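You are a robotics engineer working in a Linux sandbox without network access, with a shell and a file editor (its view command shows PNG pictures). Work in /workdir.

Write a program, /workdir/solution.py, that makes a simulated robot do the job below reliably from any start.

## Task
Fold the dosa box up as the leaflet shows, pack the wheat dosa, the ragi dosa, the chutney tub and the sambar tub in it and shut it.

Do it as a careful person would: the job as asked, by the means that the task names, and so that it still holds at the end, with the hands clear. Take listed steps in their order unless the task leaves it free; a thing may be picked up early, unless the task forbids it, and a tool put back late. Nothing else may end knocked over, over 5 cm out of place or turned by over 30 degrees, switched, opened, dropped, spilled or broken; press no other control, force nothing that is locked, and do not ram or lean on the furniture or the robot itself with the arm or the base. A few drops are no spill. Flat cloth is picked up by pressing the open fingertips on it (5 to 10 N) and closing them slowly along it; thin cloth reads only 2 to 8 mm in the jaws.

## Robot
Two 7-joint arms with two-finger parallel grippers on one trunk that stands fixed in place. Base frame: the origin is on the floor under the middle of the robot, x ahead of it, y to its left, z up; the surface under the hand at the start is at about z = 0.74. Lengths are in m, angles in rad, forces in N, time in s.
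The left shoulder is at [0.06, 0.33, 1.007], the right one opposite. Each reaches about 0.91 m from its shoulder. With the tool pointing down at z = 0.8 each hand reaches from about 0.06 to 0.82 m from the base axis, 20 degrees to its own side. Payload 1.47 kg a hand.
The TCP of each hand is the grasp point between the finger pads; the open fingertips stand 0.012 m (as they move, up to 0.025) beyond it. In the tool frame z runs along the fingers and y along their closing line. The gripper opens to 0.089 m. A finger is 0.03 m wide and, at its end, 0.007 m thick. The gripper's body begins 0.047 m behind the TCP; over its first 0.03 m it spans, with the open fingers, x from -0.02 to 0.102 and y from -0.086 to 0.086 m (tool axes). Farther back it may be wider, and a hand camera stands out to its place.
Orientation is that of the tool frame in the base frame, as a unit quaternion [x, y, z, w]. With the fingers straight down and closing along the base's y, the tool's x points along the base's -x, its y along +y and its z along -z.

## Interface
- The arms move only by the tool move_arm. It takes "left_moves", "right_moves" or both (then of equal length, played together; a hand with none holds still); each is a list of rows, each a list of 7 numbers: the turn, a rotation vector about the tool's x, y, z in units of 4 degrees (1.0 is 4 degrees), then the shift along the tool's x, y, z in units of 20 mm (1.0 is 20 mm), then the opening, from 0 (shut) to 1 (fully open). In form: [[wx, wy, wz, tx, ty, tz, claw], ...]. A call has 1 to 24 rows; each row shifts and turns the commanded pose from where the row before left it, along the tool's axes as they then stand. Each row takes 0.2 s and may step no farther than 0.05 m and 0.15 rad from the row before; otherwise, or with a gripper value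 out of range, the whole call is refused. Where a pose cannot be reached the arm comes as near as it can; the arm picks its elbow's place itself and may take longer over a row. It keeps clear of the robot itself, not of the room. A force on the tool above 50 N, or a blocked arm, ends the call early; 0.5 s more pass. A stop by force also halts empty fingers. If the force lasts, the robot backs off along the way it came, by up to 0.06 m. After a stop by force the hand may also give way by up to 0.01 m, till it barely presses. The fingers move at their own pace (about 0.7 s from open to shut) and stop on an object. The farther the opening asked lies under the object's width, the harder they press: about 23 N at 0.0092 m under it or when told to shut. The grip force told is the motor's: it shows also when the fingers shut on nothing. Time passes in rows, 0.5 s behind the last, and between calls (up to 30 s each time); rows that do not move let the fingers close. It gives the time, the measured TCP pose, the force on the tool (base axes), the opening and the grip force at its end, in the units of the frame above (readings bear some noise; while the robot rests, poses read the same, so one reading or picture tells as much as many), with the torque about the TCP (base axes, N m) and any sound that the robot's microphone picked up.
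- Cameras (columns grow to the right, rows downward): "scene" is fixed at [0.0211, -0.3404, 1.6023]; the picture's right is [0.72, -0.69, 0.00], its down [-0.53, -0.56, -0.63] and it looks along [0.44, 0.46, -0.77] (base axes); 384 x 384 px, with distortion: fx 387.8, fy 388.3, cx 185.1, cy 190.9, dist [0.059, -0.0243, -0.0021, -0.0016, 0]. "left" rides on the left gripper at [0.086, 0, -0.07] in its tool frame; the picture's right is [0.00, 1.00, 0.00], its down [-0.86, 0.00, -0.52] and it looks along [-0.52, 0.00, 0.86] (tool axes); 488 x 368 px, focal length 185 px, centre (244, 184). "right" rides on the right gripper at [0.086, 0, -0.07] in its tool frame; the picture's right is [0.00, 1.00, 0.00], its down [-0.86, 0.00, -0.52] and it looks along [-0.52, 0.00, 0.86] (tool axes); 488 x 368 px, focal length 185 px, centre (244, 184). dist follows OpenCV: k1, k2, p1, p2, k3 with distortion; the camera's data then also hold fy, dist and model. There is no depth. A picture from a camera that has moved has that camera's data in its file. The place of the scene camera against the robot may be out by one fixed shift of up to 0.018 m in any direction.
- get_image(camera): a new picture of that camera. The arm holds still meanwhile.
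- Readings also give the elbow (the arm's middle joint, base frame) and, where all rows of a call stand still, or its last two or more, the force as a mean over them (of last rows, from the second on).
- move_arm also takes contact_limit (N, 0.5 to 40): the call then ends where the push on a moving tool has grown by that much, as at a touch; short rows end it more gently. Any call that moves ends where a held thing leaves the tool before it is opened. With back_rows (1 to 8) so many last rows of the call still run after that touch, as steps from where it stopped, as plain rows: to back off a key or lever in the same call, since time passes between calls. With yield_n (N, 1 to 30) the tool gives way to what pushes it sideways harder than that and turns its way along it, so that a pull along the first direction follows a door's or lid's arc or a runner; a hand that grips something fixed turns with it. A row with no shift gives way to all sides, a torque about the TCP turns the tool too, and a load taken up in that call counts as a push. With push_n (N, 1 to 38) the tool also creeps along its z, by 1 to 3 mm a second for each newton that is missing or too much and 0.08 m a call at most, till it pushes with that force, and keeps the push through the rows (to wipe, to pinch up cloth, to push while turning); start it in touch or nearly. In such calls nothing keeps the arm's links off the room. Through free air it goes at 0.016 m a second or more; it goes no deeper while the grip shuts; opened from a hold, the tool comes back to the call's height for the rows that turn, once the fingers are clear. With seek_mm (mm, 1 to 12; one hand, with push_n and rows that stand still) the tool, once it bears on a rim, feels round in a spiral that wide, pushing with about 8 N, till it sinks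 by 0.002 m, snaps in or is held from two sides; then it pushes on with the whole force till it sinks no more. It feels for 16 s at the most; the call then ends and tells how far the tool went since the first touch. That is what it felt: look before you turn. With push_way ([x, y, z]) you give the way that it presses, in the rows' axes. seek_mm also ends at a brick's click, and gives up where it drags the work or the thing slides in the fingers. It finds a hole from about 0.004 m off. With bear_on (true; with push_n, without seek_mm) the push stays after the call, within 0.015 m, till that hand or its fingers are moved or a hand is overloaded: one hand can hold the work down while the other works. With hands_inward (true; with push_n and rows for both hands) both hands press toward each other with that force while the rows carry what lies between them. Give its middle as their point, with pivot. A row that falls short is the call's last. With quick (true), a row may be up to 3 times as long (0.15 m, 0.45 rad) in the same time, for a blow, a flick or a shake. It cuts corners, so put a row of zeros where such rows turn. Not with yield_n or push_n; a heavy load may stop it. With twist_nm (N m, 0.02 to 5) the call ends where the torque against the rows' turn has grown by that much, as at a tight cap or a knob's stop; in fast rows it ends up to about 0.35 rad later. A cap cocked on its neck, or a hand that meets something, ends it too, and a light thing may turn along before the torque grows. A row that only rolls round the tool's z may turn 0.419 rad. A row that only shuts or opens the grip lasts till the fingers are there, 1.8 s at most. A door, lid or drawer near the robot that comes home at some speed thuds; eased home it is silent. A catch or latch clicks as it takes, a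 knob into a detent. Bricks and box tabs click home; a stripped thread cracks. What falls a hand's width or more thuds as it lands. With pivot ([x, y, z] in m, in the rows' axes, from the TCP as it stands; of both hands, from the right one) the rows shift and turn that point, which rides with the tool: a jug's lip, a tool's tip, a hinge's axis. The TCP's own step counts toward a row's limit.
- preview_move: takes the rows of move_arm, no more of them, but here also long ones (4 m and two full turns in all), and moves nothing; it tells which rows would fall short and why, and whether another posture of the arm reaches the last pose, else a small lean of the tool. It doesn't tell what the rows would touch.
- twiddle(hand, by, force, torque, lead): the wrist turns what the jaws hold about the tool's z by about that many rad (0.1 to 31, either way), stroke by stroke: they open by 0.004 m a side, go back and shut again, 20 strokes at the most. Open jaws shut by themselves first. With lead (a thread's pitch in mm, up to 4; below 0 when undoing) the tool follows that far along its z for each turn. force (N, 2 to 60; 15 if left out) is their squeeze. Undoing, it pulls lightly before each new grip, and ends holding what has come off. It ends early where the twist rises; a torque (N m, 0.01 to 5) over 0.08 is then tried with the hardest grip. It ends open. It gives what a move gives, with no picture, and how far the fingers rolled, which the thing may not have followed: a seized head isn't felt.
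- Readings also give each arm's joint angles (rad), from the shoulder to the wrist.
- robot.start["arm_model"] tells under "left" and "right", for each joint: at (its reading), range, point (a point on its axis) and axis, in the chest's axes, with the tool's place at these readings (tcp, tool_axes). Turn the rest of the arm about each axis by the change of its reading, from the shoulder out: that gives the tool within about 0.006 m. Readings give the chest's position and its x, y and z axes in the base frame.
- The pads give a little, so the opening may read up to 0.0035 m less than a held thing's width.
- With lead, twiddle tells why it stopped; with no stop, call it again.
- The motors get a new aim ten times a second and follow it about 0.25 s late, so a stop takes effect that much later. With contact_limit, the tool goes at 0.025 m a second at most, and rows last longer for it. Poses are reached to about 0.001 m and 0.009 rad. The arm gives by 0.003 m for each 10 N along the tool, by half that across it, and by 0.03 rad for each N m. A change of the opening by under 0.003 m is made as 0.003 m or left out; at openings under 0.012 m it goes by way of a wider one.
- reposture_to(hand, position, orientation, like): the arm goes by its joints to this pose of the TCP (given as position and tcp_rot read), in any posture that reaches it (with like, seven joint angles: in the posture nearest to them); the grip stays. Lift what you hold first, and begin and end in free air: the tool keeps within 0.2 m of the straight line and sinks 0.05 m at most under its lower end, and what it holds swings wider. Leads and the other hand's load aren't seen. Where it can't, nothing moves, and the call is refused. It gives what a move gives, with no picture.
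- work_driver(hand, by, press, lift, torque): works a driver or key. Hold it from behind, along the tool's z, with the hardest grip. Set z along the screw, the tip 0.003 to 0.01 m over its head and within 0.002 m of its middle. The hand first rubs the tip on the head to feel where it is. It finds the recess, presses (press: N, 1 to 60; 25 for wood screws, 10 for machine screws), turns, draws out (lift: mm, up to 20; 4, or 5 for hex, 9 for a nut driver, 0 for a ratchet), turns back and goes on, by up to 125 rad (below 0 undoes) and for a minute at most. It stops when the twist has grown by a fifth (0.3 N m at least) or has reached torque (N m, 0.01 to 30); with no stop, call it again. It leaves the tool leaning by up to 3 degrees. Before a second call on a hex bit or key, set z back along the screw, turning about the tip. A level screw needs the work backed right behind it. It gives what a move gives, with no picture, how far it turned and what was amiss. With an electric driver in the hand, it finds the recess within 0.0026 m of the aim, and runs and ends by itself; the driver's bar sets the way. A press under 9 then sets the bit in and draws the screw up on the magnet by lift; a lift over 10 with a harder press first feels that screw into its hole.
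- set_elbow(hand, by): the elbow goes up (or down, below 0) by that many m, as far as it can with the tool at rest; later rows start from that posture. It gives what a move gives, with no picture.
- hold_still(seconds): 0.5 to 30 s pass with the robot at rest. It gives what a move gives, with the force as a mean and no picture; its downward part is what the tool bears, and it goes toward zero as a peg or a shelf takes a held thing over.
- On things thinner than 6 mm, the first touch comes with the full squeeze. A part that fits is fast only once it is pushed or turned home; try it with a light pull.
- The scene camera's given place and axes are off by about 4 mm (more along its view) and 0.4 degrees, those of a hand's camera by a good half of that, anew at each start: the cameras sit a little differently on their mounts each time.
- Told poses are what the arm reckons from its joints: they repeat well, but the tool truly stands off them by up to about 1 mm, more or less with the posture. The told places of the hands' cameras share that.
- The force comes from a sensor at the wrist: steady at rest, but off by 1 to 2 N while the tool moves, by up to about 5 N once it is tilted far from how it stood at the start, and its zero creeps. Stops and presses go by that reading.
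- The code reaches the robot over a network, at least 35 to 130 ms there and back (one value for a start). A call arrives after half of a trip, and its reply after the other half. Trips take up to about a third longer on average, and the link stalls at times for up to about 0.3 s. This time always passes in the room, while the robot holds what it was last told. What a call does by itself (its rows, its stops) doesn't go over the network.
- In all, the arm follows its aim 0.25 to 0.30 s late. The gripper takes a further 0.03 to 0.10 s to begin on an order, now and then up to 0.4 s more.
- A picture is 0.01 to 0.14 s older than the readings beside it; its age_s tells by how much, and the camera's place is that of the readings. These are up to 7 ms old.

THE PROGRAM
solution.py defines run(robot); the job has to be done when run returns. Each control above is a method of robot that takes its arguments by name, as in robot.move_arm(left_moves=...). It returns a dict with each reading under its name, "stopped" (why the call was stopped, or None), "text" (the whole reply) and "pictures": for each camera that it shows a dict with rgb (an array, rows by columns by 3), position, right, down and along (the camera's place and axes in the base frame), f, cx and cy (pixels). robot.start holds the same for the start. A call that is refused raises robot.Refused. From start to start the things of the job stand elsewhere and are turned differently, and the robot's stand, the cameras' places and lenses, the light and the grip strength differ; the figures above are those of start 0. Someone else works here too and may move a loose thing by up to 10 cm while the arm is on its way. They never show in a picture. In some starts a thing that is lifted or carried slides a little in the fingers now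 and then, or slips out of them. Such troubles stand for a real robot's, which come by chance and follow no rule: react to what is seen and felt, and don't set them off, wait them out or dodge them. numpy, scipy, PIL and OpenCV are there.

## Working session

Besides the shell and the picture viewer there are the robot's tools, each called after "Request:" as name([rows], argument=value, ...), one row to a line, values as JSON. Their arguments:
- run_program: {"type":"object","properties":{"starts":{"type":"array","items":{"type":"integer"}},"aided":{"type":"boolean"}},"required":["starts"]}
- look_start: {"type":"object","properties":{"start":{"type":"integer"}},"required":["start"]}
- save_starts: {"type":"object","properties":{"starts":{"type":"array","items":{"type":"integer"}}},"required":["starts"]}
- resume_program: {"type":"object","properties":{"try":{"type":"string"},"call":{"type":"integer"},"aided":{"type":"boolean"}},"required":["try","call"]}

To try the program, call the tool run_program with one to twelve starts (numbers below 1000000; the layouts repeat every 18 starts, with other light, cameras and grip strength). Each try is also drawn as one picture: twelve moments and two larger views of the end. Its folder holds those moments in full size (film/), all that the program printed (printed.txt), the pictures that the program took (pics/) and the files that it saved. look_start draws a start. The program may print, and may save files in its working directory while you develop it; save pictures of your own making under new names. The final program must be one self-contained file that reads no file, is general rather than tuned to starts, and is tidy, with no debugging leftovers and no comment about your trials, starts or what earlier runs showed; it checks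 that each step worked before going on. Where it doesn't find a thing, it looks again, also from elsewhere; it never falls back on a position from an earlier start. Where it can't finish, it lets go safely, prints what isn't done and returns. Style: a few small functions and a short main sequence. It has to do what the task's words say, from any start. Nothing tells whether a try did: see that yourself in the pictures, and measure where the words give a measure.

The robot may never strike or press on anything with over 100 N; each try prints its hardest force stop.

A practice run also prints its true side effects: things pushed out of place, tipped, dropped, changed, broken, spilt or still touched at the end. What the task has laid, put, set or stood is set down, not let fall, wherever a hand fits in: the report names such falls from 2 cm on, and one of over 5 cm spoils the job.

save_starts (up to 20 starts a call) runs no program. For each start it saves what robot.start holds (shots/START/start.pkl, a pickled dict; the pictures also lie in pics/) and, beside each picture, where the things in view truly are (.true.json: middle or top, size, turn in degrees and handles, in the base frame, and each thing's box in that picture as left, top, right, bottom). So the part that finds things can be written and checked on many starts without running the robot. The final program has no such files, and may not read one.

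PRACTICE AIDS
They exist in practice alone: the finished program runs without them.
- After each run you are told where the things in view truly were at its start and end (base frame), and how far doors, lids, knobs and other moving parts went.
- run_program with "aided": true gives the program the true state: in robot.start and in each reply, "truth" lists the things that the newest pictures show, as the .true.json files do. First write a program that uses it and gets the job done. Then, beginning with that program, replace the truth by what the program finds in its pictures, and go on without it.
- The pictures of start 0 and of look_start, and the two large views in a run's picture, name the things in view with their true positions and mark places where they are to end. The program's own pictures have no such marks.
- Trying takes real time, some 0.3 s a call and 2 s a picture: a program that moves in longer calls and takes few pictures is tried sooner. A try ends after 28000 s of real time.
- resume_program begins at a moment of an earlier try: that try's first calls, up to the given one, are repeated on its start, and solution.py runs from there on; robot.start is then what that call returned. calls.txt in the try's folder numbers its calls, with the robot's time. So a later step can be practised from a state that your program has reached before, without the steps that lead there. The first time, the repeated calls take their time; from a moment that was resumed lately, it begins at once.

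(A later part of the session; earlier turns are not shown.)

```bash
cd /workdir; cat dev/motion.py dev/prim.py
```

```text
import re
import time
import numpy as np
import cv2
from scipy.spatial.transform import Rotation as Rot

SIDES = ("left", "right")
np.set_printoptions(suppress=True)
FULL = 0.089
TABLE = 0.74


def unit(v):
    v = np.asarray(v, float)
    return v / np.linalg.norm(v)


def rot(axis, deg):
    return Rot.from_rotvec(unit(axis) * np.radians(deg)).as_matrix()


X, Y, Z = np.eye(3)
DOWN = np.diag([-1.0, 1.0, -1.0])


def tip(w):
    y = 0.035465 - (0.0887 - w) / 2
    return 0.012 + np.sqrt(0.055 ** 2 - y * y) - 0.042039


STD = ("time", "left_", "right_", "chest", "stops so far", "taken", "left joints allow", "right joints allow")


class Arms:
    def __init__(self, robot):
        self.robot = robot
        self.last = robot.start
        self.cmd = {}
        self.n = 0
        for s in SIDES:
            self.cmd[s] = [*self.pose(s), self.last[s + "_grip_width"]]

    def pose(self, s):
        return (np.array(self.last[s + "_position"], float),
                Rot.from_quat(self.last[s + "_tcp_rot"]).as_matrix())

    def force(self, s):
        return np.array(self.last[s + "_ft_force"])

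    def sync(self, *sides):
        for s in sides or SIDES:
            self.cmd[s][:2] = self.pose(s)

    def call(self, name, **kw):
        self.last = {**self.last, **getattr(self.robot, name)(**kw)}
        self.n += 1
        odd = [l for l in self.last["text"].split("\n") if not l.startswith(STD) and "as much as was asked" not in l]
        if odd and name != "get_image":
            print("   #%d" % self.n, " | ".join(odd)[:400])
        return self.last

    def move(self, left=None, right=None, step=0.04, turn=0.14, carrying=False, **kw):
        paths = {s: p for s, p in zip(SIDES, (left, right)) if p}
        cur = {s: list(self.cmd[s]) for s in paths}
        dense = {s: [] for s in paths}
        for k in range(max(len(p) for p in paths.values())):
            goal = {}
            n = 1
            for s, p in paths.items():
                w = p[min(k, len(p) - 1)]
                goal[s] = [cur[s][i] if i >= len(w) or w[i] is None else w[i] for i in range(3)]
                goal[s][0] = np.array(goal[s][0], float)
                ang = Rot.from_matrix(cur[s][1].T @ goal[s][1]).magnitude()
                n = max(n, int(np.ceil(max(np.linalg.norm(goal[s][0] - cur[s][0]) / step, ang / turn) - 1e-6)))
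            for s in paths:
                rv = Rot.from_matrix(cur[s][1].T @ goal[s][1]).as_rotvec()
                for i in range(1, n + 1):
                    t = i / n
                    dense[s].append([cur[s][0] + t * (goal[s][0] - cur[s][0]),
                                     cur[s][1] @ Rot.from_rotvec(rv * t).as_matrix(),
                                     cur[s][2] + t * (goal[s][2] - cur[s][2])])
                cur[s] = goal[s]
        total = len(next(iter(dense.values())))
        a = 0
        while a < total:
            args = {}
            for s in paths:
                p, r, _ = self.cmd[s]
                rows = []
                for q, t, g in dense[s][a:a + 24]:
                    rows.append([*map(float, np.degrees(Rot.from_matrix(r.T @ t).as_rotvec()) / 4),
                                 *map(float, r.T @ (q - p) / 0.02), float(np.clip(g / FULL, 0, 1))])
                    p, r = q, t
                args[s + "_moves"] = rows
                self.cmd[s] = [p, r, g]
            self.call("move_arm", **args, **kw)
            why = self.last["stopped"] or ("short" if "short" in self.last["text"] else None)
            if not why:
                a += 24
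                continue
            self.sync(*paths)
            if carrying or "left the tool" not in why:
                return why
            a += max(int(re.search(r"row (\d+)", why).group(1)) - 1, 0)
            rest = {s: [tuple(x) for x in dense[s][a:]] for s in paths}
            return self.move(**rest, step=step * 1.01, turn=turn * 1.01, **kw)
        return None

    def go(self, s, *way, **kw):
        return self.move(**{s: list(way)}, **kw)

    def look(self, cam):
        return self.call("get_image", camera=cam)["pictures"][cam]

    def rep(self, s, tag=""):
        p, r = self.pose(s)
        print("#%d" % self.n, tag, s[0], "p", np.round(p, 4), "err", np.round((p - self.cmd[s][0]) * 1000, 1),
              np.round(np.degrees(Rot.from_matrix(self.cmd[s][1].T @ r).as_rotvec()), 1), "F", self.force(s),
              "w", self.last[s + "_grip_width"], self.last[s + "_gripper_force"])

    def truth(self, cam="scene", show=True):
        if cam:
            self.look(cam)
        t = self.last["truth"]
        t = t["things"] if isinstance(t, dict) else t
        T = {x["name"].replace("dosa box ", ""): x for x in t}
        if show:
            b = T.get("dosa box")
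            print("   truth", (b["centre"], b["yaw"], b["tilt"]) if b else None,
                  " ".join("%s=%.0f" % ("".join(w[0] for w in k.split()), v["now"]) for k, v in sorted(T.items()) if "now" in v and abs(v["now"]) > 1))
        return T


def lowest(R, w):
    pts = [(x, s * (w / 2 + t), tip(w)) for x in (-0.015, 0.015) for s in (-1, 1) for t in (0, 0.005)]
    return min((R @ p)[2] for p in pts)


SHOULDER = {"left": np.array([0.06, 0.33, 1.007]), "right": np.array([0.06, -0.33, 1.007])}
OTHER = {"left": "right", "right": "left"}
SIGN = {"left": 1, "right": -1}


def heading(deg):
    return np.array([np.cos(np.radians(deg)), np.sin(np.radians(deg)), 0.0])


def attitude(camera, lean_to=0.0, lean=0.0):
    """Fingers down, camera side toward heading `camera`, wrist leaning toward heading `lean_to`."""
    return rot(heading(lean_to + 90), lean) @ rot(Z, camera + 180) @ DOWN


def split(R):
    """Heading of the camera side and the lean (rotation vector) of an attitude."""
    axis = np.cross(Z, -R[:, 2])
    lean = axis / max(np.linalg.norm(axis), 1e-9) * np.arccos(np.clip(-R[2, 2], -1, 1))
    x = Rot.from_rotvec(-lean).apply(R[:, 0])
    return np.degrees(np.arctan2(x[1], x[0])), lean


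def swing(A, s, p, R):
    """Waypoints from the commanded pose to (p, R) that turn the wrist the way its range allows."""
    p0, R0, _ = A.cmd[s]
    (h0, l0), (h1, l1) = split(R0), split(R)
    back = lambda q: np.degrees(np.arctan2(*(SHOULDER[s] - q)[1::-1]))
    j7 = np.degrees(A.last[s + "_joint angles"][6]) * SIGN[s] + 180
    rel0 = j7 + (h0 - back(p0) - j7 + 180) % 360 - 180
    rel1 = (h1 - back(p)) % 360
    total = rel1 - rel0 + (back(p) - back(p0) + 180) % 360 - 180
    return [(p0 + t * (p - p0), Rot.from_rotvec(l0 + t * (l1 - l0)).as_matrix() @ attitude(h0 + t * total))
            for t in (1 / 3, 2 / 3, 1)]


class Box:
    def __init__(self, centre, yaw):
        self.o = np.array([centre[0], centre[1], TABLE + 0.0003])
        self.yaw = yaw
        self.R = rot(Z, yaw)

    def at(self, u, v, z):
        return self.o + self.R @ [u, v, z]

    def of(self, p):
        return self.R.T @ (p - self.o)

    def att(self, camera, lean_to=0.0, lean=0.0):
        return self.R @ attitude(camera, lean_to, lean)


def true_box(A, cam='scene'):
    b = A.truth(cam)['dosa box']
    return Box(b['centre'], b['yaw'] + 90)


def travel(A, z=0.86, **goals):
    ways = {}
    for s, (p, R, w) in goals.items():
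        p0 = A.cmd[s][0]
        ways[s] = [(np.r_[p0[:2], max(p0[2], z)],)]
    A.move(**ways)
    for s, (p, R, w) in goals.items():
        ways[s] = [(*x, w) for x in swing(A, s, np.r_[p[:2], max(p[2], z)], R)] + [(p, R, w)]
    r = A.move(**ways)
    A.sync(*goals)
    return r


def hold_pose(box, u, v, camera, lean_to, lean, w=0.05):
    R = box.att(camera, lean_to, lean)
    p = box.at(u, v, 0) - R @ [0, 0, tip(w)]
    p[2] = box.o[2] + 0.003 - lowest(R, w) + 0.002
    return p, R, w


def bear(A, s, force=30):
    """Press the card onto the table and keep pressing."""
    p, R, _ = A.cmd[s]
    flat = np.array([1, 1, 0])
    way = unit(-Z + 0.12 * unit((SHOULDER[s] - p) * flat) - 0.3 * R[:, 2] * flat)
    A.go(s, (), (), push_n=force, bear_on=True, push_way=list(R.T @ way))
    print('   bear', s, A.force(s))


def unbear(A, s, dz=0.06):
    A.sync(s)
    p = A.cmd[s][0] + dz * Z
    A.go(s, (p,))
    A.sync(s)


FORK = 0.03


FLIP = [False]


def fork(box, hinge, out, r, z, lean=0.0, w=FORK):
    """Pose with the fingers' narrow side facing a crease, its lower edge r outside of it and z over the table."""
    R = box.att(out + 180 * FLIP[0], out, lean)
    return box.at(*hinge, z) + box.R @ heading(out) * r - R @ [0.015 if FLIP[0] else -0.015, 0, tip(w)], R, w


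def frep(A, s, box, tag):
    p, R = A.pose(s)
    w = A.last[s + '_grip_width']
    print('#%d' % A.n, tag, s[0], np.round(box.of(p + R @ [0, 0, tip(w)]) * 1000, 1), np.round(box.R.T @ A.force(s), 1), 'w %.1f' % (w * 1000),
          'other', np.round(box.R.T @ A.force(OTHER[s]), 1), (A.last['stopped'] or '')[:90])


def seat(A, s, box, hinge, out, r):
    """Touch the table r outside of a crease; gives the height error of the fingertip."""
    A.sync(s)
    A.go(s, fork(box, hinge, out, r, -0.004), step=0.001, contact_limit=3)
    dz = (A.pose(s)[0] - fork(box, hinge, out, r, 0)[0])[2]
    A.sync(s); print('dz %.1f' % (dz * 1000))
    return dz


def ride(A, s, box, hinge, out, length, force, angles):
    """Press on a panel's edge and carry it up along its arc; gives how far outside of its place the edge was felt."""
    e = box.R @ heading(out)
    for _ in range(4):
        A.go(s, *[()] * 4, push_n=force, push_way=[1 if FLIP[0] else -1, 0, 0]); frep(A, s, box, 'edge')
        if A.force(s) @ e > 0.8 * force:
            break
    felt = (A.pose(s)[0] - fork(box, hinge, out, length, 0)[0]) @ e
    p0 = A.cmd[s][0]
    radial = lambda a: e * np.cos(np.radians(a)) + Z * np.sin(np.radians(a))
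    for a, b in zip(angles, angles[1:]):
        way = [(p0 + length * (radial(t) - radial(angles[0])),) for t in a + (b - a) * np.linspace(0, 1, 3 + int(np.radians(b - a) * length / 0.004))[1:] ** 1.3]
        A.go(s, *way, push_n=force, push_way=[1 if FLIP[0] else -1, 0, 0]); frep(A, s, box, 'arc %d' % b)
        assert A.force(s) @ e > 1.5
    A.sync(s)
    return felt


def lift(A, s, box, hinge, out, length, force):
    """Raise a flat panel by its edge to some 50 degrees; gives the crease's place as felt."""
    dz = seat(A, s, box, hinge, out, length + 0.009)
    F = lambda r, z: fork(box, hinge, out, length + r, z + dz)
    A.go(s, F(0.009, 0.0002), F(0.002, 0.0002))
    hinge = hinge + ride(A, s, box, hinge, out, length, force, (0, 28)) * heading(out)[:2]
    A.go(s, F(0.011, length * 0.45), step=0.015); A.sync(s); frep(A, s, box, 'off')
    A.go(s, F(0.009, length * 0.2), F(0.009, 0.001), F(0.003, 0.001), step=0.015); frep(A, s, box, 'low')
    return hinge + ride(A, s, box, hinge, out, length, force * 0.85, (6, 25, 35, 45, 52)) * heading(out)[:2]


def arc(box, hinge, out, radius, deg):
    """Fork pose that holds a panel at this angle."""
    a = np.radians(deg)
    return fork(box, hinge, out, radius * np.cos(a) + 0.0015 * np.sin(a), 0.0015 + radius * np.sin(a) - 0.0015 * np.cos(a))


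def fold_side(A, box, s):
    g, h = SIGN[s], OTHER[s]
    hinge, out, L = np.array([0, g * 0.1015]), g * 90, 0.0485
    travel(A, 0.87, **{h: hold_pose(box, 0, -g * 0.04, -out, -out, 10), s: fork(box, hinge, out, L + 0.009, 0.005)})
    bear(A, h)
    hinge = lift(A, s, box, hinge, out, L, 13)
    way = [fork(box, hinge, out, 0.022, 0.036)] + [arc(box, hinge, out, 0.039, a) for a in (90, 115, 135, 151)]
    A.go(s, *way, step=0.006)
    A.call('hold_still', seconds=6); frep(A, s, box, 'held'); A.truth(s)
    A.go(s, *way[::-1], fork(box, hinge, out, 0.025, 0.08), step=0.02)
    A.sync(s)


def fold_ears(A, box, s):
    g = SIGN[s]
    for end in (-1, 1):
        R = box.att(g * 90, 90 - 90 * end, 6)
        def F(deg, z=0.010):
            c, n = np.cos(np.radians(deg)), np.sin(np.radians(deg))
            u = 0.0833 + 0.036 * c + 0.0015 * n + 0.0065 * np.tanh(n / 0.25)
            v = 0.1022 - 0.036 * n + 0.0015 * c + 0.015 * np.tanh(c / 0.25)
            return box.at(end * u, g * v, z) - R[:, 2] * tip(0), R, 0
        travel(A, 0.85, **{s: F(-40)})
        A.go(s, *[F(a) for a in (-15, 10, 35, 60, 75, 90, 105, 120, 133, 145)], step=0.01)
        A.call('hold_still', seconds=4); frep(A, s, box, 'ear'); A.truth(s)
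        A.go(s, F(120), F(105), F(90), F(75), F(65), F(60, 0.07), step=0.02)
    F = lambda r, z: fork(box, (0, g * 0.1015), g * 90, r, z, w=0)
    A.go(s, F(0.025, 0.07), F(0.025, 0.035), F(0.012, 0.035))
    A.go(s, F(0.0, 0.035), step=0.003, contact_limit=3); frep(A, s, box, 'side')
    A.go(s, F(0.02, 0.035), F(0.02, 0.08)); A.truth(s)


BACK = 0.0055


class Jaws:
    """Poses of a hand whose jaws close across a crease: r runs outward from the crease, z up from the table."""

    def __init__(self, box, hinge, out, camera):
        self.box, self.hinge, self.out, self.camera = box, np.array(hinge, float), out, camera
        self.e = box.R @ heading(out)
        self.dz = 0.0

    def pose(self, r, z, w, tilt, inner, back=False):
        R = self.box.att(self.camera, self.out, tilt)
        y = np.sign(self.e @ R[:, 1]) * (-1 if inner else 1) * (w / 2 + BACK * back)
        return self.box.at(*self.hinge, z + self.dz) + r * self.e - R @ [0, y, tip(w)], R, w

    def on(self, pivot, radius, deg, w, tilt, inner):
        """A fingertip on the outer face of a panel that stands at this angle about the pivot (r, z)."""
        a = np.radians(deg)
        r, z = pivot + radius * np.array([np.cos(a), np.sin(a)]) + 0.0015 * np.array([np.sin(a), -np.cos(a)])
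        return self.pose(r, z, w, tilt, inner, back=(deg < 180 - tilt) == inner)


def jrep(A, s, J, tag):
    p, R = A.pose(s)
    w = A.last[s + '_grip_width']
    pts = sorted(([(q - J.box.at(*J.hinge, 0)) @ J.e, q[2] - J.box.o[2]] for q in (p + R @ [0, k * w / 2, tip(w)] for k in (-1, 1))), reverse=True)
    f = A.force(s)
    print('#%d' % A.n, tag, 'out', np.round(np.array(pts[0]) * 1000, 1), 'in', np.round(np.array(pts[1]) * 1000, 1), 'F r,z %.1f %.1f' % (f @ J.e, f[2]),
          'grip', A.last[s + '_gripper_force'], 'other', np.round(J.box.R.T @ A.force(OTHER[s]), 1))


def slide(A, s, box, goal, g, u=0.0):
    """Pinch the side wall g and slide the box to the goal."""
    P = lambda b, z, w: (b.at(u, g * 0.1015, z) + tip(0) * Z, b.att(g * 90 - 90), w)
    travel(A, 0.87, **{s: P(box, 0.02, 0.035)})
    A.go(s, (None, None, 0.0015)); A.rep(s, 'pinch')
    A.go(s, P(goal, 0.02, 0.0015), (), step=0.015); A.rep(s, 'moved')
    A.go(s, (None, None, 0.03))
    A.go(s, P(goal, 0.09, 0.03))


class Fork:
    """Poses of a hand whose fingers' narrow sides face a crease: r runs outward from it, z up from the table."""

    def __init__(self, box, hinge, out, inward, w):
        self.box, self.w, self.side = box, w, 1 if inward else -1
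        self.o, self.e = box.at(*hinge, 0), box.R @ heading(out)
        self.t = np.cross(Z, self.e)
        self.R = box.att(out + 180 * inward)

    def pose(self, r, z, finger=0, roll=0.0, yaw=0.0):
        R = rot(Z, yaw) @ rot(self.e, roll) @ self.R
        across = finger * (self.w / 2 + 0.0025)
        corner = [0.015 * self.side, across * np.sign(self.t @ self.R[:, 1]), tip(self.w)]
        return self.o + r * self.e + across * self.t + z * Z - R @ corner, R, self.w

    def arc(self, radius, deg):
        a = np.radians(deg)
        return self.pose(radius * np.cos(a) + 0.0015 * np.sin(a), 0.0015 + radius * np.sin(a) - 0.0015 * np.cos(a))


def walk(A, s, F, L, force, k, rise=0.010, debug=None):
    """Raise a flat panel by its edge to some 50 degrees."""
    roll, yaw = k * np.degrees(rise / (F.w + 0.005)), k * np.degrees(0.0035 / (F.w + 0.005))
    push = dict(push_n=force, push_way=[F.side, 0, 0])
    def rep(tag):
        frep(A, s, F.box, tag)
        if debug: A.truth(debug)
    A.go(s, F.pose(L + 0.009, -0.004, k, 0, yaw), step=0.001, contact_limit=3)
    F.o = F.o + Z * (A.pose(s)[0] - F.pose(L + 0.009, 0, k, 0, yaw)[0])[2]
    A.sync(s)
    A.go(s, F.pose(L + 0.009, 0.0002, k, 0, yaw), F.pose(L + 0.002, 0.0002, k, 0, yaw))
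    for _ in range(5):
        A.go(s, *[()] * 3, **push); rep('edge')
        if A.force(s) @ F.e > 0.75 * force:
            break
    felt = (A.pose(s)[0] - F.pose(L, 0, k, 0, yaw)[0]) @ F.e
    r = lambda z: 0.002 + np.sqrt(L * L - z * z)
    A.go(s, *[F.pose(r(rise * t), 0.0002 + 1.06 * rise * t, k, roll * t, yaw) for t in (0.05, 0.15, 0.3, 0.5, 0.75, 1)], **push); rep('rolled')
    A.go(s, *[F.pose(r(rise), 0.0002 + 1.06 * rise, k, roll, yaw * t) for t in (0.5, 0)],
         *[F.pose(r(rise), 0.0008, -k, roll, -yaw * t) for t in (0.3, 0.6, 1)], **push); rep('passed')
    zs = np.linspace(rise, L * np.sin(np.radians(48)), 8 + int(L / 0.015))[1:]
    A.go(s, *[F.pose(r(z), z - rise + 0.0008, -k, roll * max(0, 1 - (i + 1) / 3), -yaw * np.clip(2 - (i + 1) / 3, 0, 1)) for i, z in enumerate(zs)], **push); rep('ridden')
    A.sync(s)
    F.o = F.o + felt * F.e


PARK = {"left": np.array([0.38, 0.36, 0.90]), "right": np.array([0.42, -0.22, 0.90])}


def reach(A, z=0.87, **goals):
    """Bring hands to their poses over the top; a wrist that has far to turn does so at its parking place."""
    A.move(**{s: [(np.r_[A.cmd[s][0][:2], max(A.cmd[s][0][2], z)],)] for s in goals})
    far = {s: g for s, g in goals.items() if Rot.from_matrix(A.cmd[s][1].T @ g[1]).magnitude() > 0.8}
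    if far:
        A.move(**{s: swing(A, s, PARK[s], attitude(split(A.cmd[s][1])[0]))[-1:] for s in far}, step=0.049)
        A.move(**{s: [(PARK[s], R, g[2]) for _, R in swing(A, s, PARK[s], attitude(split(g[1])[0]))] for s, g in far.items()}, turn=0.4)
    why = A.move(**{s: [(np.r_[p[:2], max(p[2], z)], R, w), (p, R, w)] for s, (p, R, w) in goals.items()}, step=0.045)
    A.sync(*goals)
    assert not why, why


def crease(A, s, h, box, hold, hinge, out, L, inward, force, peak, k=1):
    F = Fork(box, hinge, out, inward, 0.05)
    reach(A, **{h: hold, s: F.pose(L + 0.009, 0.005, k, 0, 3.6 * k)})
    print(A.last[s + '_joint angles'], A.last[h + '_joint angles'])
    bear(A, h)
    walk(A, s, F, L, force, k); A.truth(s)
    way = [F.arc(L - 0.009, a) for a in np.linspace(65, peak, 6)]
    A.go(s, *way, step=0.006)
    A.call('hold_still', seconds=6); frep(A, s, box, 'held'); A.truth(s)
    A.go(s, *way[::-1], F.pose(0.025, 0.08), step=0.02)
    A.sync(s)
    unbear(A, h)
    A.truth(s)


def bear(A, s, force=33, against=np.zeros(3)):
    """Press the card onto the table and keep pressing, with this sideways force on it."""
    p, R, _ = A.cmd[s]
    flat = np.array([1, 1, 0])
    way = unit(-Z + 0.6 * unit((SHOULDER[s] - p) * flat) - 0.3 * R[:, 2] * flat)
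    A.go(s, (), (), push_n=-force * way[2], bear_on=True, push_way=list(R.T @ way))
    print('   bear', s, A.force(s))
    A.sync(s)
    for _ in range(3):
        miss = (A.force(s) + against) * flat
        if np.linalg.norm(miss) < 2:
            break
        A.go(s, (A.cmd[s][0] + miss * 0.0006,), (), push_n=force, bear_on=True, push_way=list(R.T @ -Z))
        print('   bear', s, A.force(s))


def crease(A, s, h, box, hold, hinge, out, L, inward, force, peak, k=1, placed=False):
    F = Fork(box, hinge, out, inward, 0.05)
    if not placed:
        reach(A, **{h: hold, s: F.pose(L + 0.009, 0.005, k, 0, 3.6 * k)})
    print(A.last[s + '_joint angles'], A.last[h + '_joint angles'])
    bear(A, h, 33, 4 * F.e)
    walk(A, s, F, L, force, k, rise=0.005); A.truth(s)
    way = [F.arc(L - 0.009, a) for a in np.linspace(65, peak, 6)]
    A.go(s, *way, step=0.006)
    A.call('hold_still', seconds=6); frep(A, s, box, 'held'); A.truth(s)
    A.go(s, *way[::-1], F.pose(0.025, 0.08), step=0.02)
    A.sync(s)
    unbear(A, h)
    A.truth(s)
```

```bash
cd /workdir; cat dev/kin.py dev/trav.py
```

```text
from scipy.optimize import least_squares


class Chain:
    """One arm's geometry, for choosing postures and checking ways."""

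    def __init__(self, start, side):
        m = start["arm_model"][side]
        axes, origin = np.array(start["chest axes"]).T, np.array(start["chest position"])
        self.at, self.range = np.array(m["at"]), np.array(m["range"])
        self.points = np.array(m["point"] + [m["tcp"]]) @ axes.T + origin
        self.axes = np.array(m["axis"]) @ axes.T
        self.axes /= np.linalg.norm(self.axes, axis=1)[:, None]
        self.tool = axes @ np.array(m["tool_axes"]).T
        self.shoulder = self.points[0]

    def forward(self, q):
        """The joints' places with the TCP as the last, and the tool's axes."""
        turns = Rot.from_rotvec(self.axes * (q - self.at)[:, None]).as_matrix()
        R, points = np.eye(3), [self.shoulder]
        for turn, link in zip(turns, np.diff(self.points, axis=0)):
            R = R @ turn
            points.append(points[-1] + R @ link)
        return np.array(points), R @ self.tool

    def posture(self, p, R):
        """Joint angles for a pose with the elbow on top, or None."""
        def miss(q):
            points, tool = self.forward(q)
            return np.r_[(points[-1] - p) * 100, Rot.from_matrix(tool.T @ R).as_rotvec() * 30, q[2] * 0.1, q[4] * 0.02]
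        d, hand = p - self.shoulder, np.sign(self.axes[0, 2])
        bearing = np.arctan2(d[1], d[0])
        roll = (bearing - np.arctan2(R[1, 0], R[0, 0]) + np.pi) % (2 * np.pi) - np.pi
        seed = np.array([hand * bearing, 0.3, 0, 1.8, 0, 1.2, hand * np.clip(roll, -2.7, 2.7)])
        fit = least_squares(miss, seed, bounds=(self.range[:, 0] + 0.12, self.range[:, 1] - 0.12), ftol=1e-4, max_nfev=60)
        return fit.x if np.linalg.norm(fit.fun[:6]) < 0.1 else None


def lid_point(t1, t2, a, b):
    d = lambda t: np.array([np.cos(np.radians(t)), np.sin(np.radians(t))])
    return np.array([0.0865, 0.0015]) + 0.048 * d(t1) + a * d(t1 + t2) + b * d(t1 + t2 + 90)


CH = {}


def jump(A, s, p, R):
    if s not in CH:
        CH[s] = Chain({**pickled_start(), }, s)
    q = CH[s].posture(p, R)
    t = A.last['time']
    A.call('reposture_to', hand=s, position=list(map(float, p)), orientation=list(map(float, Rot.from_matrix(R).as_quat())), like=list(map(float, q)))
    A.sync(s)
    print('jump', s, np.round(q, 2), A.last[s + '_joint angles'], 'dt %.1f' % (A.last['time'] - t), np.round((A.pose(s)[0] - p) * 1000, 1))


HAND = np.array([(0, 0, 0, 0.035), (0, 0.035, -0.06, 0.04), (0, -0.035, -0.06, 0.04), (0, 0, -0.115, 0.06),
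                 (0.08, 0, -0.08, 0.04), (0.045, 0, -0.13, 0.035)])
PARK = {"left": np.array([0.36, 0.40, 0.95]), "right": np.array([0.42, -0.25, 0.95])}


def balls(chain, q):
    """Spheres (x, y, z, radius) that cover an arm and its hand."""
    points, R = chain.forward(q)
    links = [np.linspace(np.r_[points[a], r], np.r_[points[b], r], n) for a, b, r, n in
             ((0, 3, 0.065, 4), (3, 4, 0.055, 6), (4, 6, 0.055, 3))]
    wrist = np.r_[points[6] - 0.07 * R[:, 2], 0.05]
    return np.vstack([np.c_[HAND[:, :3] @ R.T + points[-1], HAND[:, 3]], wrist, *links])


def gap(a, b):
    return (np.linalg.norm(a[:, None, :3] - b[:, :3], axis=2) - a[:, 3:] - b[:, 3]).min()


def way_gap(chain, qs, things):
    """The least room along joint-linear moves; the ends themselves count as free."""
    ends = min(gap(balls(chain, qs[0]), things), gap(balls(chain, qs[-1]), things), 0.03)
    return min(gap(balls(chain, q), things) for a, b in zip(qs, qs[1:])
               for q in np.linspace(a, b, 3 + int(np.abs(b - a).max() / 0.12))) - ends


def route(A, s, q0, q1, things):
    """Postures that lead from q0 to q1 past these spheres, or None."""
    C = A.chain[s]
    ways = [[q1]]
    for up in (0, 0.1):
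        park = C.posture(PARK[s] + up * Z, attitude(0))
        a, b = np.r_[park[:6], q0[6]], np.r_[park[:6], q1[6]]
        ways += [[a, q1], [b, q1], [a, b, q1]]
    return next((w for w in ways if way_gap(C, [q0] + w, things) > -0.008), None)


def reach(A, z=0.86, **goals):
    """Bring hands to their poses over the top."""
    A.move(**{s: [(np.r_[A.cmd[s][0][:2], max(A.cmd[s][0][2], z)], None, g[2])] for s, g in goals.items()}, step=0.045)
    over = {s: (np.r_[p[:2], max(p[2], z)], R) for s, (p, R, _) in goals.items()}
    goal = {s: A.chain[s].posture(*over[s]) for s in goals}
    orders = [list(goal.items()), list(goal.items())[::-1]]
    for s in goals:
        park = A.chain[s].posture(PARK[s], attitude(0))
        park[6] = A.last[s + "_joint angles"][6]
        orders.append([(s, park)] + sorted(goal.items(), key=lambda x: x[0] == s))
    for order in orders:
        now, steps = {s: np.array(A.last[s + "_joint angles"]) for s in SIDES}, []
        for s, q in order:
            things = np.vstack([balls(A.chain[OTHER[s]], now[OTHER[s]]), A.things])
            way = route(A, s, now[s], q, things)
            if way is None or (q is not order[-1][1] and gap(balls(A.chain[s], q), things) < 0):
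                break
            steps += [(s, x) for x in way]
            now[s] = q
        else:
            break
    else:
        raise RuntimeError("no free way")
    for s, q in steps:
        points, R = A.chain[s].forward(q)
        A.call("reposture_to", hand=s, position=points[-1].tolist(), orientation=Rot.from_matrix(R).as_quat().tolist(), like=q.tolist())
    print('   reach', ''.join(s[0] for s, _ in steps), 't=%.0f' % A.last['time'])
    A.sync(*goals)
    why = A.move(**{s: [g] for s, g in goals.items()}, step=0.03)
    assert not why, why


def setup(robot):
    A = Arms(robot)
    A.chain = {s: Chain(robot.start, s) for s in SIDES}
    A.back = {}
    A.things = np.array([(x, y, z, 0.05) for x, y in ((0.66, 0.5), (0.66, 0.58), (0.66, 0.66)) for z in (0.8, 0.88, 0.96)])
    return A


def parked(s, w=0.0):
    return PARK[s], attitude(0), w


def bear(A, s, force=33, against=np.zeros(3)):
    """Press the card onto the table and keep pressing, with this sideways force on it."""
    p, R, _ = A.cmd[s]
    flat = np.array([1, 1, 0])
    way = unit(-Z + 0.6 * unit((SHOULDER[s] - p) * flat) - 0.3 * R[:, 2] * flat)
    A.go(s, *[()] * 6, push_n=-force * way[2], bear_on=True, push_way=list(R.T @ way))
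    print('   bear', s, A.force(s))
    for _ in range(3):
        miss = (A.force(s) + against) * flat
        if np.linalg.norm(miss) < 2.5:
            break
        A.go(s, (A.cmd[s][0] + miss * 0.0005,), (), (), push_n=force, bear_on=True, push_way=list(R.T @ -Z))
        print('   bear', s, A.force(s))


def crease(A, s, h, box, hold, hinge, out, L, inward, force, peak, wait, k=1):
    F = Fork(box, hinge, out, inward, 0.05)
    if hold:
        reach(A, **{h: hold, s: F.pose(L + 0.009, 0.005, k, 0, 3.6 * k)})
        bear(A, h, 33, 4 * F.e)
    else:
        reach(A, **{s: F.pose(L + 0.009, 0.005, k, 0, 3.6 * k)})
    walk(A, s, F, L, force, k, rise=0.005)
    way = [F.arc(L - 0.009, a) for a in np.linspace(65, peak, 2 + int((peak - 65) / 22))]
    A.go(s, *way, step=0.008)
    if wait:
        A.call('hold_still', seconds=wait)
    A.go(s, *way[::-1], F.pose(0.04, 0.05), F.pose(0.04, 0.08), step=0.02)
    A.sync(s)
    A.truth(s)


def slide(A, s, box, goal, g, u=0.0):
    """Pinch the side wall g and slide the box to the goal."""
    P = lambda b, z, w: (b.at(u, g * 0.1015, z) + tip(0) * Z, b.att(g * 90 - 90), w)
    reach(A, **{s: P(box, 0.02, 0.035), OTHER[s]: parked(OTHER[s])})
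    A.go(s, (None, None, 0.0015))
    A.go(s, P(goal, 0.02, 0.0015), (), step=0.015)
    A.go(s, (None, None, 0.03))
    A.go(s, P(goal, 0.09, 0.03))


def raise_lid(A, box, s='right'):
    h, g = OTHER[s], SIGN[s]
    def P(t1, w, dv=0.0):
        u, z = lid_point(t1, 0, 0.055, 0.025)
        R = box.att(180, 180, 40 * t1 / 90)
        return box.at(u, g * (0.0965 + dv), z) - R[:, 2] * (tip(0) - 0.012), R, w
    reach(A, **{s: P(0, 0.06, 0.012), h: hold_pose(box, 0, -g * 0.025, -g * 90, -g * 90, 15, 0)})
    bear(A, h, 25)
    A.go(s, P(0, 0.03, 0.004), P(0, 0.0015), step=0.004); A.rep(s, 'pinch')
    A.go(s, *[P(t, 0.0015) for t in (15, 30, 45, 60, 75, 90)], step=0.008); frep(A, s, box, 'up'); A.truth(h)
    A.call('hold_still', seconds=5)
    A.go(s, *[P(t, 0.0015) for t in (75, 62, 55)], (), step=0.008); frep(A, s, box, 'back'); A.truth(h)
    A.go(s, P(55, 0.06, 0.015))
    A.go(s, (A.cmd[s][0] - A.cmd[s][1][:, 2] * 0.07,))
    unbear(A, h)
    A.truth(s)


def bear(A, s, force=33, against=np.zeros(3)):
    """Press the card onto the table and keep pressing, with this sideways force on it."""
    p, R, _ = A.cmd[s]
    flat = np.array([1, 1, 0])
    lean = 0.42 * unit((SHOULDER[s] - p) * flat) - 0.2 * R[:, 2] * flat
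    way = unit(-Z + lean)
    A.go(s, *[()] * 8, push_n=-force * way[2], bear_on=True, push_way=list(R.T @ way))
    print('   bear', s, A.force(s), np.round((A.pose(s)[0] - p) * 1000, 1))
    back = -(-Z + lean) * force * 0.00034
    for _ in range(3):
        miss = (A.force(s) + against) * flat
        if np.linalg.norm(miss) < 2.5:
            break
        A.go(s, (A.cmd[s][0] + miss * 0.0004,), (), (), push_n=force, bear_on=True, push_way=list(R.T @ -Z))
        back -= miss * 0.0004
        print('   bear', s, A.force(s), np.round((A.pose(s)[0] - p) * 1000, 1))
    A.back[s] = back


def unbear(A, s, dz=0.06):
    A.sync(s)
    p = A.cmd[s][0]
    A.go(s, (p + A.back[s] * 0.5,), (p + A.back[s],), (p + A.back[s] + 0.004 * Z,), (p + A.back[s] + dz * Z,), step=0.02)
    print('   unbear', s, np.round(A.back[s] * 1000, 1), np.round((A.pose(s)[0] - p) * 1000, 1))
    A.sync(s)

def walk(A, s, F, L, force, k, rise=0.010, top=48):
    """Raise a flat panel by its edge."""
    roll, yaw = k * np.degrees(rise / (F.w + 0.005)), k * np.degrees(0.0035 / (F.w + 0.005))
    push = dict(push_n=force, push_way=[F.side, 0, 0])
    rep = lambda tag: frep(A, s, F.box, tag)
    A.go(s, F.pose(L + 0.009, -0.004, k, 0, yaw), step=0.001, contact_limit=3)
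    F.o = F.o + Z * (A.pose(s)[0] - F.pose(L + 0.009, 0, k, 0, yaw)[0])[2]
    A.sync(s)
    A.go(s, F.pose(L + 0.009, 0.0002, k, 0, yaw), F.pose(L + 0.002, 0.0002, k, 0, yaw))
    for _ in range(5):
        A.go(s, *[()] * 3, **push); rep('edge')
        if A.force(s) @ F.e > 0.75 * force:
            break
    felt = (A.pose(s)[0] - F.pose(L, 0, k, 0, yaw)[0]) @ F.e
    r = lambda z: 0.002 + np.sqrt(L * L - z * z)
    A.go(s, *[F.pose(r(rise * t), 0.0002 + 1.06 * rise * t, k, roll * t, yaw) for t in (0.05, 0.15, 0.3, 0.5, 0.75, 1)], **push); rep('rolled')
    A.go(s, *[F.pose(r(rise), 0.0002 + 1.06 * rise, k, roll, yaw * t) for t in (0.5, 0)],
         *[F.pose(r(rise), 0.0008, -k, roll, -yaw * t) for t in (0.3, 0.6, 1)], **push); rep('passed')
    n = 8 + int(L / 0.018)
    zs = rise + (L * np.sin(np.radians(top)) - rise) * np.linspace(0, 1, n)[1:] ** (1 + 1.6 * L)
    A.go(s, *[F.pose(r(z), z - rise + 0.0008, -k, roll * max(0, 1 - (i + 1) / 3), -yaw * np.clip(2 - (i + 1) / 3, 0, 1)) for i, z in enumerate(zs)], **push); rep('ridden')
    A.sync(s)
    F.o = F.o + felt * F.e



def tipped(box, deg, w, out=0.0):
    R = box.att(0, 180, 45)
    p = box.at(0.02, -0.1015, 0.018) - R[:, 2] * (tip(0) + out)
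    H, T = box.at(0.0865, 0, 0.0015), rot(box.R[:, 1], deg)
    return H + T @ (p - H), T @ R, w


def pack(A, box, T, name, u, v, soft):
    s = 'right'
    it = T[name]
    cam = box.yaw + 180 + ((it['yaw'] - box.yaw + 90) % 180 - 90 if soft else 0)
    p = np.r_[it['centre'][:2], 0.7503 + 0.004 + tip(0.033 if soft else 0.05)]
    w0 = 0.052 if soft else 0.07
    reach(A, 0.85, **{s: (p, attitude(cam), w0), 'left': parked('left')} if name == 'wheat dosa' else {s: (p, attitude(cam), w0)})
    for w in np.arange(0.0365 if soft else 0.0535, 0.02, -0.0031):
        A.go(s, (None, None, w), ())
        if A.last['right_gripper_force'] > (2.5 if soft else 6):
            break
    A.go(s, (p + 0.06 * Z,), (), (), step=0.02, carrying=True); print(name, 'ask %.1f' % (w * 1000), 'lifted', A.last['right_grip_width'], A.last['right_gripper_force'], A.force(s))
    q = box.at(u, v, 0.003 + p[2] - 0.7503)
    A.go(s, (np.r_[q[:2], p[2] + 0.06], box.att(180)), (q + 0.01 * Z,), step=0.025, carrying=True)
    A.go(s, (q,), (), step=0.004, carrying=True); print('set', A.force(s))
    A.go(s, (None, None, w + 0.012))
    A.go(s, (q + 0.08 * Z,))
```

```bash
cd /workdir; for f in shut t13 t14 t15 t16 t27 t28 t29; do echo "=== $f"; cat dev/$f.py; done
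```

```text
=== shut

def hinge_split(phi):
    t1 = min(90, phi - np.interp(phi, (35, 95), (0, 7)))
    return t1, phi - t1


def lid_pose(box, phi, a, lean, w=0.0, v=0.0, du=0.0):
    """The front fingertip on the lid's outer face, a from its hinge."""
    R = box.att(90, 0, lean)
    u, z = lid_point(*hinge_split(phi), a, -0.0015)
    front = -np.sign(R[:, 1] @ box.R[:, 0])
    edge = w / 2 + 0.0055 * np.clip((180 - phi - lean) / 10, 0, 1)
    return box.at(u + du, v, z) - R @ [0, front * edge, tip(w)], R, w


def ridge_pose(box, phi, lean, up, du=0.0):
    R = box.att(90, 0, lean)
    u, z = lid_point(*hinge_split(phi), 0.164, -0.0015)
    front = -np.sign(R[:, 1] @ box.R[:, 0])
    return box.at(u + du, 0, z) - R @ [0, front * (0.0055 + 0.2 * up), tip(0) - up], R, 0


def clamp(box, psi, w, gap, z=0.043):
    """The rear fingertip behind the back wall, the front one on the lid, which stands open by psi."""
    a = np.radians(psi)
    depth = (0.0495 - z) * np.cos(a) + 0.0015 - (0.0015 + gap) * np.sin(a)
    R = box.att(90, 0, psi + np.degrees(np.arcsin(depth / w)))
    return box.at(0.088 + gap, 0, z) - R @ [0, np.sign(R[:, 1] @ box.R[:, 0]) * w / 2, tip(w)], R, w


def shut(A, box):
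    s, h = 'left', 'right'
    R = box.att(180)
    S = lambda u, z: (box.at(u, 0, z) - R @ [-0.015, 0, tip(0)], R, 0)
    A.go(h, S(-0.097, 0.075), S(-0.095, 0.035), step=0.02)
    reach(A, 0.9, **{s: ridge_pose(box, 21, 8, 0.03, 0.035)})
    A.go(h, S(-0.089, 0.035))
    A.go(s, *[ridge_pose(box, *f) for f in ((21, 12, 0.03), (27, 15, 0.027), (33, 18, 0.024), (41, 22, 0.02), (50, 22, 0.02), (60, 22, 0.02), (70, 22, 0.02))],
         *[lid_pose(box, f, 0.143, 22) for f in (82, 95)], step=0.02)
    frep(A, s, box, 'up'); A.truth(h)
    A.go(s, lid_pose(box, 108, 0.135, 22, 0.088), lid_pose(box, 122, 0.115, 22, 0.088), step=0.008)
    frep(A, s, box, 'over'); A.truth(h)
    A.go(h, S(-0.1, 0.045), S(-0.118, 0.068))
    A.go(s, *[lid_pose(box, *f, 0.088) for f in ((132, 0.1, 20), (144, 0.085, 18), (154, 0.074, 18))], clamp(box, 19, 0.088, 0.009), step=0.008)
    frep(A, s, box, 'near'); A.truth(s)
    box = Box(box.at(-0.004, 0, 0), box.yaw)
    A.go(s, clamp(box, 17.5, 0.074, 0), (), step=0.0015)
    frep(A, s, box, 'backstop'); A.truth(s)
    A.go(h, S(-0.105, 0.062), S(-0.095, 0.060), S(-0.085, 0.056), (), step=0.005); frep(A, h, box, 'half'); A.truth(s)
    A.go(h, S(-0.0755, 0.054), (), step=0.005); frep(A, h, box, 'tucked'); A.truth(h)
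    A.go(s, clamp(box, 8, 0.074, 0), (), step=0.002); frep(A, s, box, 'entered'); A.truth(h)
    A.go(h, S(-0.09, 0.055), S(-0.11, 0.07), step=0.005); A.truth(h)
    A.go(s, clamp(box, -3, 0.074, 0), (), step=0.002); frep(A, s, box, 'home'); A.truth(s)
    A.go(s, (), (), (), push_n=12, push_way=list(A.cmd[s][1].T @ -Z)); frep(A, s, box, 'pressed'); A.truth(s)
    A.call('hold_still', seconds=3)
    A.sync(s)
    A.go(s, (A.cmd[s][0] + box.R @ [0.005, 0, 0.02],), (A.cmd[s][0] + box.R @ [0.01, 0, 0.13],), step=0.02); A.truth(s)
    A.call('hold_still', seconds=10); A.truth(h)
=== t13

def run(robot):
    A = Arms(robot)
    box = true_box(A, 'left')
    fold_ears(A, box, 'left')
    unbear(A, 'right')
    box = true_box(A, 'right')
    travel(A, 0.87, left=hold_pose(box, 0, 0.035, 90, 90, 10, 0), right=fork(box, (-0.1, -0.1), -90, 0.03, 0.09))
    bear(A, 'left', 25)
    fold_ears(A, box, 'right')
    unbear(A, 'left', 0.1)
    box = true_box(A, 'left')
    A.go('right', (box.at(0, -0.14, 0.14),))
    slide(A, 'left', box, Box(box.at(0.05, -0.02, 0), box.yaw), 1)
    box = true_box(A, 'left')
    s, h = 'left', 'right'
    FLIP[0] = True
    hinge, out, L = np.array([-0.0865, 0.015]), 180, 0.1015
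    print(travel(A, 0.87, **{h: hold_pose(box, 0.04, -0.045, -90, -90, 10, 0.0), s: fork(box, hinge, out, L + 0.009, 0.005)}))
    bear(A, h)
    hinge = lift(A, s, box, hinge, out, L, 11)
    A.go(s, *[arc(box, hinge, out, 0.092, a) for a in (65, 78, 90)], step=0.01)
    A.call('hold_still', seconds=3); frep(A, s, box, 'up'); A.truth(h)
    A.go(s, arc(box, hinge, out, 0.092, 70), fork(box, hinge, out, 0.085, 0.08), step=0.02)
    box = true_box(A, 'left')
    J = Jaws(box, (-0.0865, 0.03), 180, 90)
    P = lambda r, z, w=0, t=0: J.pose(r / 1000, z / 1000, w / 1000, t, True)
    print(travel(A, 0.87, **{s: P(92, 58)})); A.truth(h)
    for pts in (((68, 63), (41, 80), (8, 87)), ((-12, 82),), ((-24, 69),), ((-30, 56),)):
        A.go(s, *[P(*q) for q in pts], (), step=0.008); jrep(A, s, J, 'over'); A.truth(s)
=== t14

def run(robot):
    A = Arms(robot)
    s, h = 'left', 'right'
    box = true_box(A, 'left')
    J = Jaws(box, (-0.0865, 0.0), 180, 90)
    P = lambda r, z, w=0, t=0: J.pose(r / 1000, z / 1000, w / 1000, t, True)
    for pts in (((92, 62), (66, 70), (40, 86), (8, 93)), ((-10, 92), (-23, 85)), ((-25, 72),), ((-26, 62),), ((-27, 52),)):
        A.go(s, *[P(*q) for q in pts], (), step=0.008); jrep(A, s, J, 'over'); A.truth(s)
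    A.go(s, P(-26, 52, 42), (), step=0.003); jrep(A, s, J, 'open'); A.truth(s)
    for q in ((-27, 44, 38), (-26, 36, 33), (-22, 29, 26), (-16, 24, 19), (-11, 20, 12)):
        A.go(s, P(*q), (), (), step=0.003); jrep(A, s, J, 'down'); A.truth(s)
    A.go(s, (P(-8.5, 18, 10)[0], None, 0.004), (), ()); jrep(A, s, J, 'squeeze'); A.truth(s)
    A.go(s, (None, None, 0.04), (), (), ())
    A.go(s, (A.cmd[s][0] + 0.1 * Z,)); A.truth(s)
=== t15

def run(robot):
    A = Arms(robot)
    s, h = 'left', 'right'
    box = true_box(A, 'left')
    J = Jaws(box, (-0.0865, 0.0), 180, 90)
    P = lambda r, z, w=0, t=0: J.pose(r / 1000, z / 1000, w / 1000, t, True)
    for q in ((-27, 25, 29), (-27, 17, 29), (-27, 10, 29), (-24, 10, 25.5), (-21, 10, 22.5)):
        A.go(s, P(*q), (), (), step=0.003); jrep(A, s, J, 'down'); A.truth(s)
    for r, z in ((-17, 11), (-13, 13), (-10, 15), (-8.5, 17)):
        A.go(s, (P(r, z, 1.5 - r)[0], None, 0.0), (), ()); jrep(A, s, J, 'squeeze'); A.truth(s)
    A.go(s, (None, None, 0.04), (), (), ())
    A.go(s, (A.cmd[s][0] + 0.1 * Z,)); A.truth(s)
=== t16

def run(robot):
    A = Arms(robot)
    s, h = 'left', 'right'
    box = true_box(A, 'left')
    J = Jaws(box, (-0.0865, 0.0), 180, 90)
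    A.go(s, J.pose(-0.0035, 0.07, 0, 0, True), J.pose(-0.0035, 0.056, 0, 0, True))
    A.go(s, (), (), (), (), push_n=25); print(A.last['text']); A.truth(s)
    unbear(A, s); unbear(A, h); A.truth(s)
    A.go(h, (PARK[h],))
    box = true_box(A, 'left')
    slide(A, s, box, Box((0.385, 0.17), -10), 1)
    box = true_box(A, 'left')
    crease(A, 'left', 'right', box, hold_pose(box, 0.2275, -0.06, -90, -100, 20, 0), (0.2275, 0.0965), 90, 0.0395, True, 10, 145)
    box = true_box(A, 'left')
    crease(A, 'right', 'left', box, hold_pose(box, 0.2275, 0.04, 90, 90, 10, 0), (0.2275, -0.0965), -90, 0.0395, False, 10, 145)
    box = true_box(A, 'left')
    crease(A, 'left', 'right', box, hold_pose(box, 0.19, -0.03, -120, -120, 20, 0), (0.297, 0.02), 0, 0.04, False, 11, 173)
=== t27

def tipped(box, deg, w, out=0.0):
    R = box.att(0, 180, 45)
    p = box.at(0.02, -0.1015, 0.018) - R[:, 2] * (tip(0) + out)
    H, T = box.at(0.0865, 0, 0.0015), rot(box.R[:, 1], deg)
    return H + T @ (p - H), T @ R, w


def pack(A, box, T, name, u, v, soft):
    s = 'right'
    it = T[name]
    cam = box.yaw + 180 + ((it['yaw'] - box.yaw + 90) % 180 - 90 if soft else 0)
    p = np.r_[it['centre'][:2], 0.7503 + 0.004 + tip(0.033 if soft else 0.05)]
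    w0 = 0.052 if soft else 0.07
    reach(A, 0.85, **{s: (p, attitude(cam), w0), 'left': parked('left')} if name == 'wheat dosa' else {s: (p, attitude(cam), w0)})
    for w in np.arange(0.0365 if soft else 0.0535, 0.02, -0.0031):
        A.go(s, (None, None, w), ())
        if A.last['right_gripper_force'] > (2.5 if soft else 6):
            break
    A.go(s, (p + 0.06 * Z,), (), (), step=0.02, carrying=True); print(name, 'ask %.1f' % (w * 1000), 'lifted', A.last['right_grip_width'], A.last['right_gripper_force'], A.force(s))
    q = box.at(u, v, 0.003 + p[2] - 0.7503)
    A.go(s, (np.r_[q[:2], p[2] + 0.06], box.att(180)), (q + 0.01 * Z,), step=0.025, carrying=True)
    A.go(s, (q,), (), step=0.004, carrying=True); print('set', A.force(s))
    A.go(s, (None, None, w + 0.012))
    A.go(s, (q + 0.08 * Z,))


def run(robot):
    A = setup(robot)
    s, h = 'right', 'left'
    box = true_box(A, 'left')
    reach(A, **{s: tipped(box, 0, 0.035), h: parked(h)})
    A.go(s, (None, None, 0.0015)); A.rep(s, 'pinch')
    box = Box((0.35, 0.185), -6)
    A.go(s, tipped(box, 0, 0.0015), (), step=0.015); A.rep(s, 'moved')
    A.go(s, *[tipped(box, d, 0.0015) for d in np.linspace(0, 88, 13)[1:]], ()); A.rep(s, 'tip'); print(A.last['right_joint angles'], A.last['right_elbow']); A.truth(s)
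    A.call('hold_still', seconds=3)
    A.go(s, *[tipped(box, d, 0.0015) for d in np.linspace(88, 36, 8)[1:]], ()); A.rep(s, 'down'); A.truth(s)
    reach(A, **{h: hold_pose(box, 0.2275, 0.045, 90, 90, 15, 0)})
    bear(A, h, 33, -4 * box.R[:, 1])
    A.go(s, (None, None, 0.035))
    A.go(s, tipped(box, 36, 0.035, 0.06)); A.truth(s)
    crease(A, s, h, box, None, (0.2275, -0.0965), -90, 0.0395, True, 8, 154, 5)
    reach(A, **{s: hold_pose(box, 0.2, -0.045, -90, -110, 20, 0)})
    bear(A, s, 33, 4 * box.R[:, 0])
    unbear(A, h)
    s, h = h, s
    crease(A, s, h, box, None, (0.2275, 0.0965), 90, 0.0395, True, 8, 154, 5)
    crease(A, s, h, box, None, (0.297, 0.02), 0, 0.04, False, 9, 120, 0)
    reach(A, **{s: parked(s)})
    unbear(A, h, 0.004)
    p, R, _ = A.cmd[h]
    H = box.at(0.0865, 0, 0.0015)
    A.go(h, *[(H + rot(box.R[:, 1], -d) @ (p + R[:, 2] * tip(0) - H) - R[:, 2] * tip(0),) for d in (10, 20, 30, 40, 50)], step=0.01)
    A.go(h, (A.cmd[h][0] + 0.08 * Z - 0.04 * box.R[:, 0],))
    T = A.truth('right'); T.update(A.truth('scene'))
    box = Box(T['dosa box']['centre'], T['dosa box']['yaw'] + 90)
    pack(A, box, T, 'wheat dosa', 0.008, 0.055, True)
    pack(A, box, T, 'ragi dosa', 0.008, 0.006, True)
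    pack(A, box, T, 'chutney tub', 0.04, -0.052, False)
    pack(A, box, T, 'sambar tub', -0.025, -0.052, False)
    A.truth('right')
=== t28

def run(robot):
    A = setup(robot)
    s, h = 'left', 'right'
    box = Box((0.35, 0.185), -6)
    A.back[h] = np.array([1.6, 2.9, 11.2]) / 1000
    H = box.at(0.0865, 0, 0.0015)
    turn = lambda p, d: H + rot(box.R[:, 1], d) @ (p - H) + tip(0) * Z
    top = box.at(-0.03, 0.1015, 0.051)
    reach(A, 0.9, **{s: (turn(top, 44), box.att(90), 0)})
    unbear(A, h, 0.002)
    p, R, _ = A.cmd[h]
    q = p + R[:, 2] * tip(0)
    A.move(left=[(turn(top, d),) for d in (32, 24, 16, 8, 0, 0, 0)],
           right=[(H + rot(box.R[:, 1], -d) @ (q - H) - R[:, 2] * tip(0),) for d in (0, 6, 14, 22, 30, 40, 50)], step=0.01)
    A.move(left=[(A.cmd[s][0] + 0.06 * Z,)], right=[(A.cmd[h][0] + 0.08 * Z - 0.04 * box.R[:, 0],)])
    T = A.truth('right'); T.update(A.truth('scene'))
    box = Box(T['dosa box']['centre'], T['dosa box']['yaw'] + 90)
    pack(A, box, T, 'wheat dosa', 0.008, 0.055, True)
    pack(A, box, T, 'ragi dosa', 0.008, 0.006, True)
    pack(A, box, T, 'chutney tub', 0.04, -0.052, False)
    pack(A, box, T, 'sambar tub', -0.025, -0.052, False)
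    box = true_box(A, 'right')
    shut(A, box)
=== t29

def run(robot):
    A = setup(robot)
    box = true_box(A, 'right')
    shut(A, box)
```

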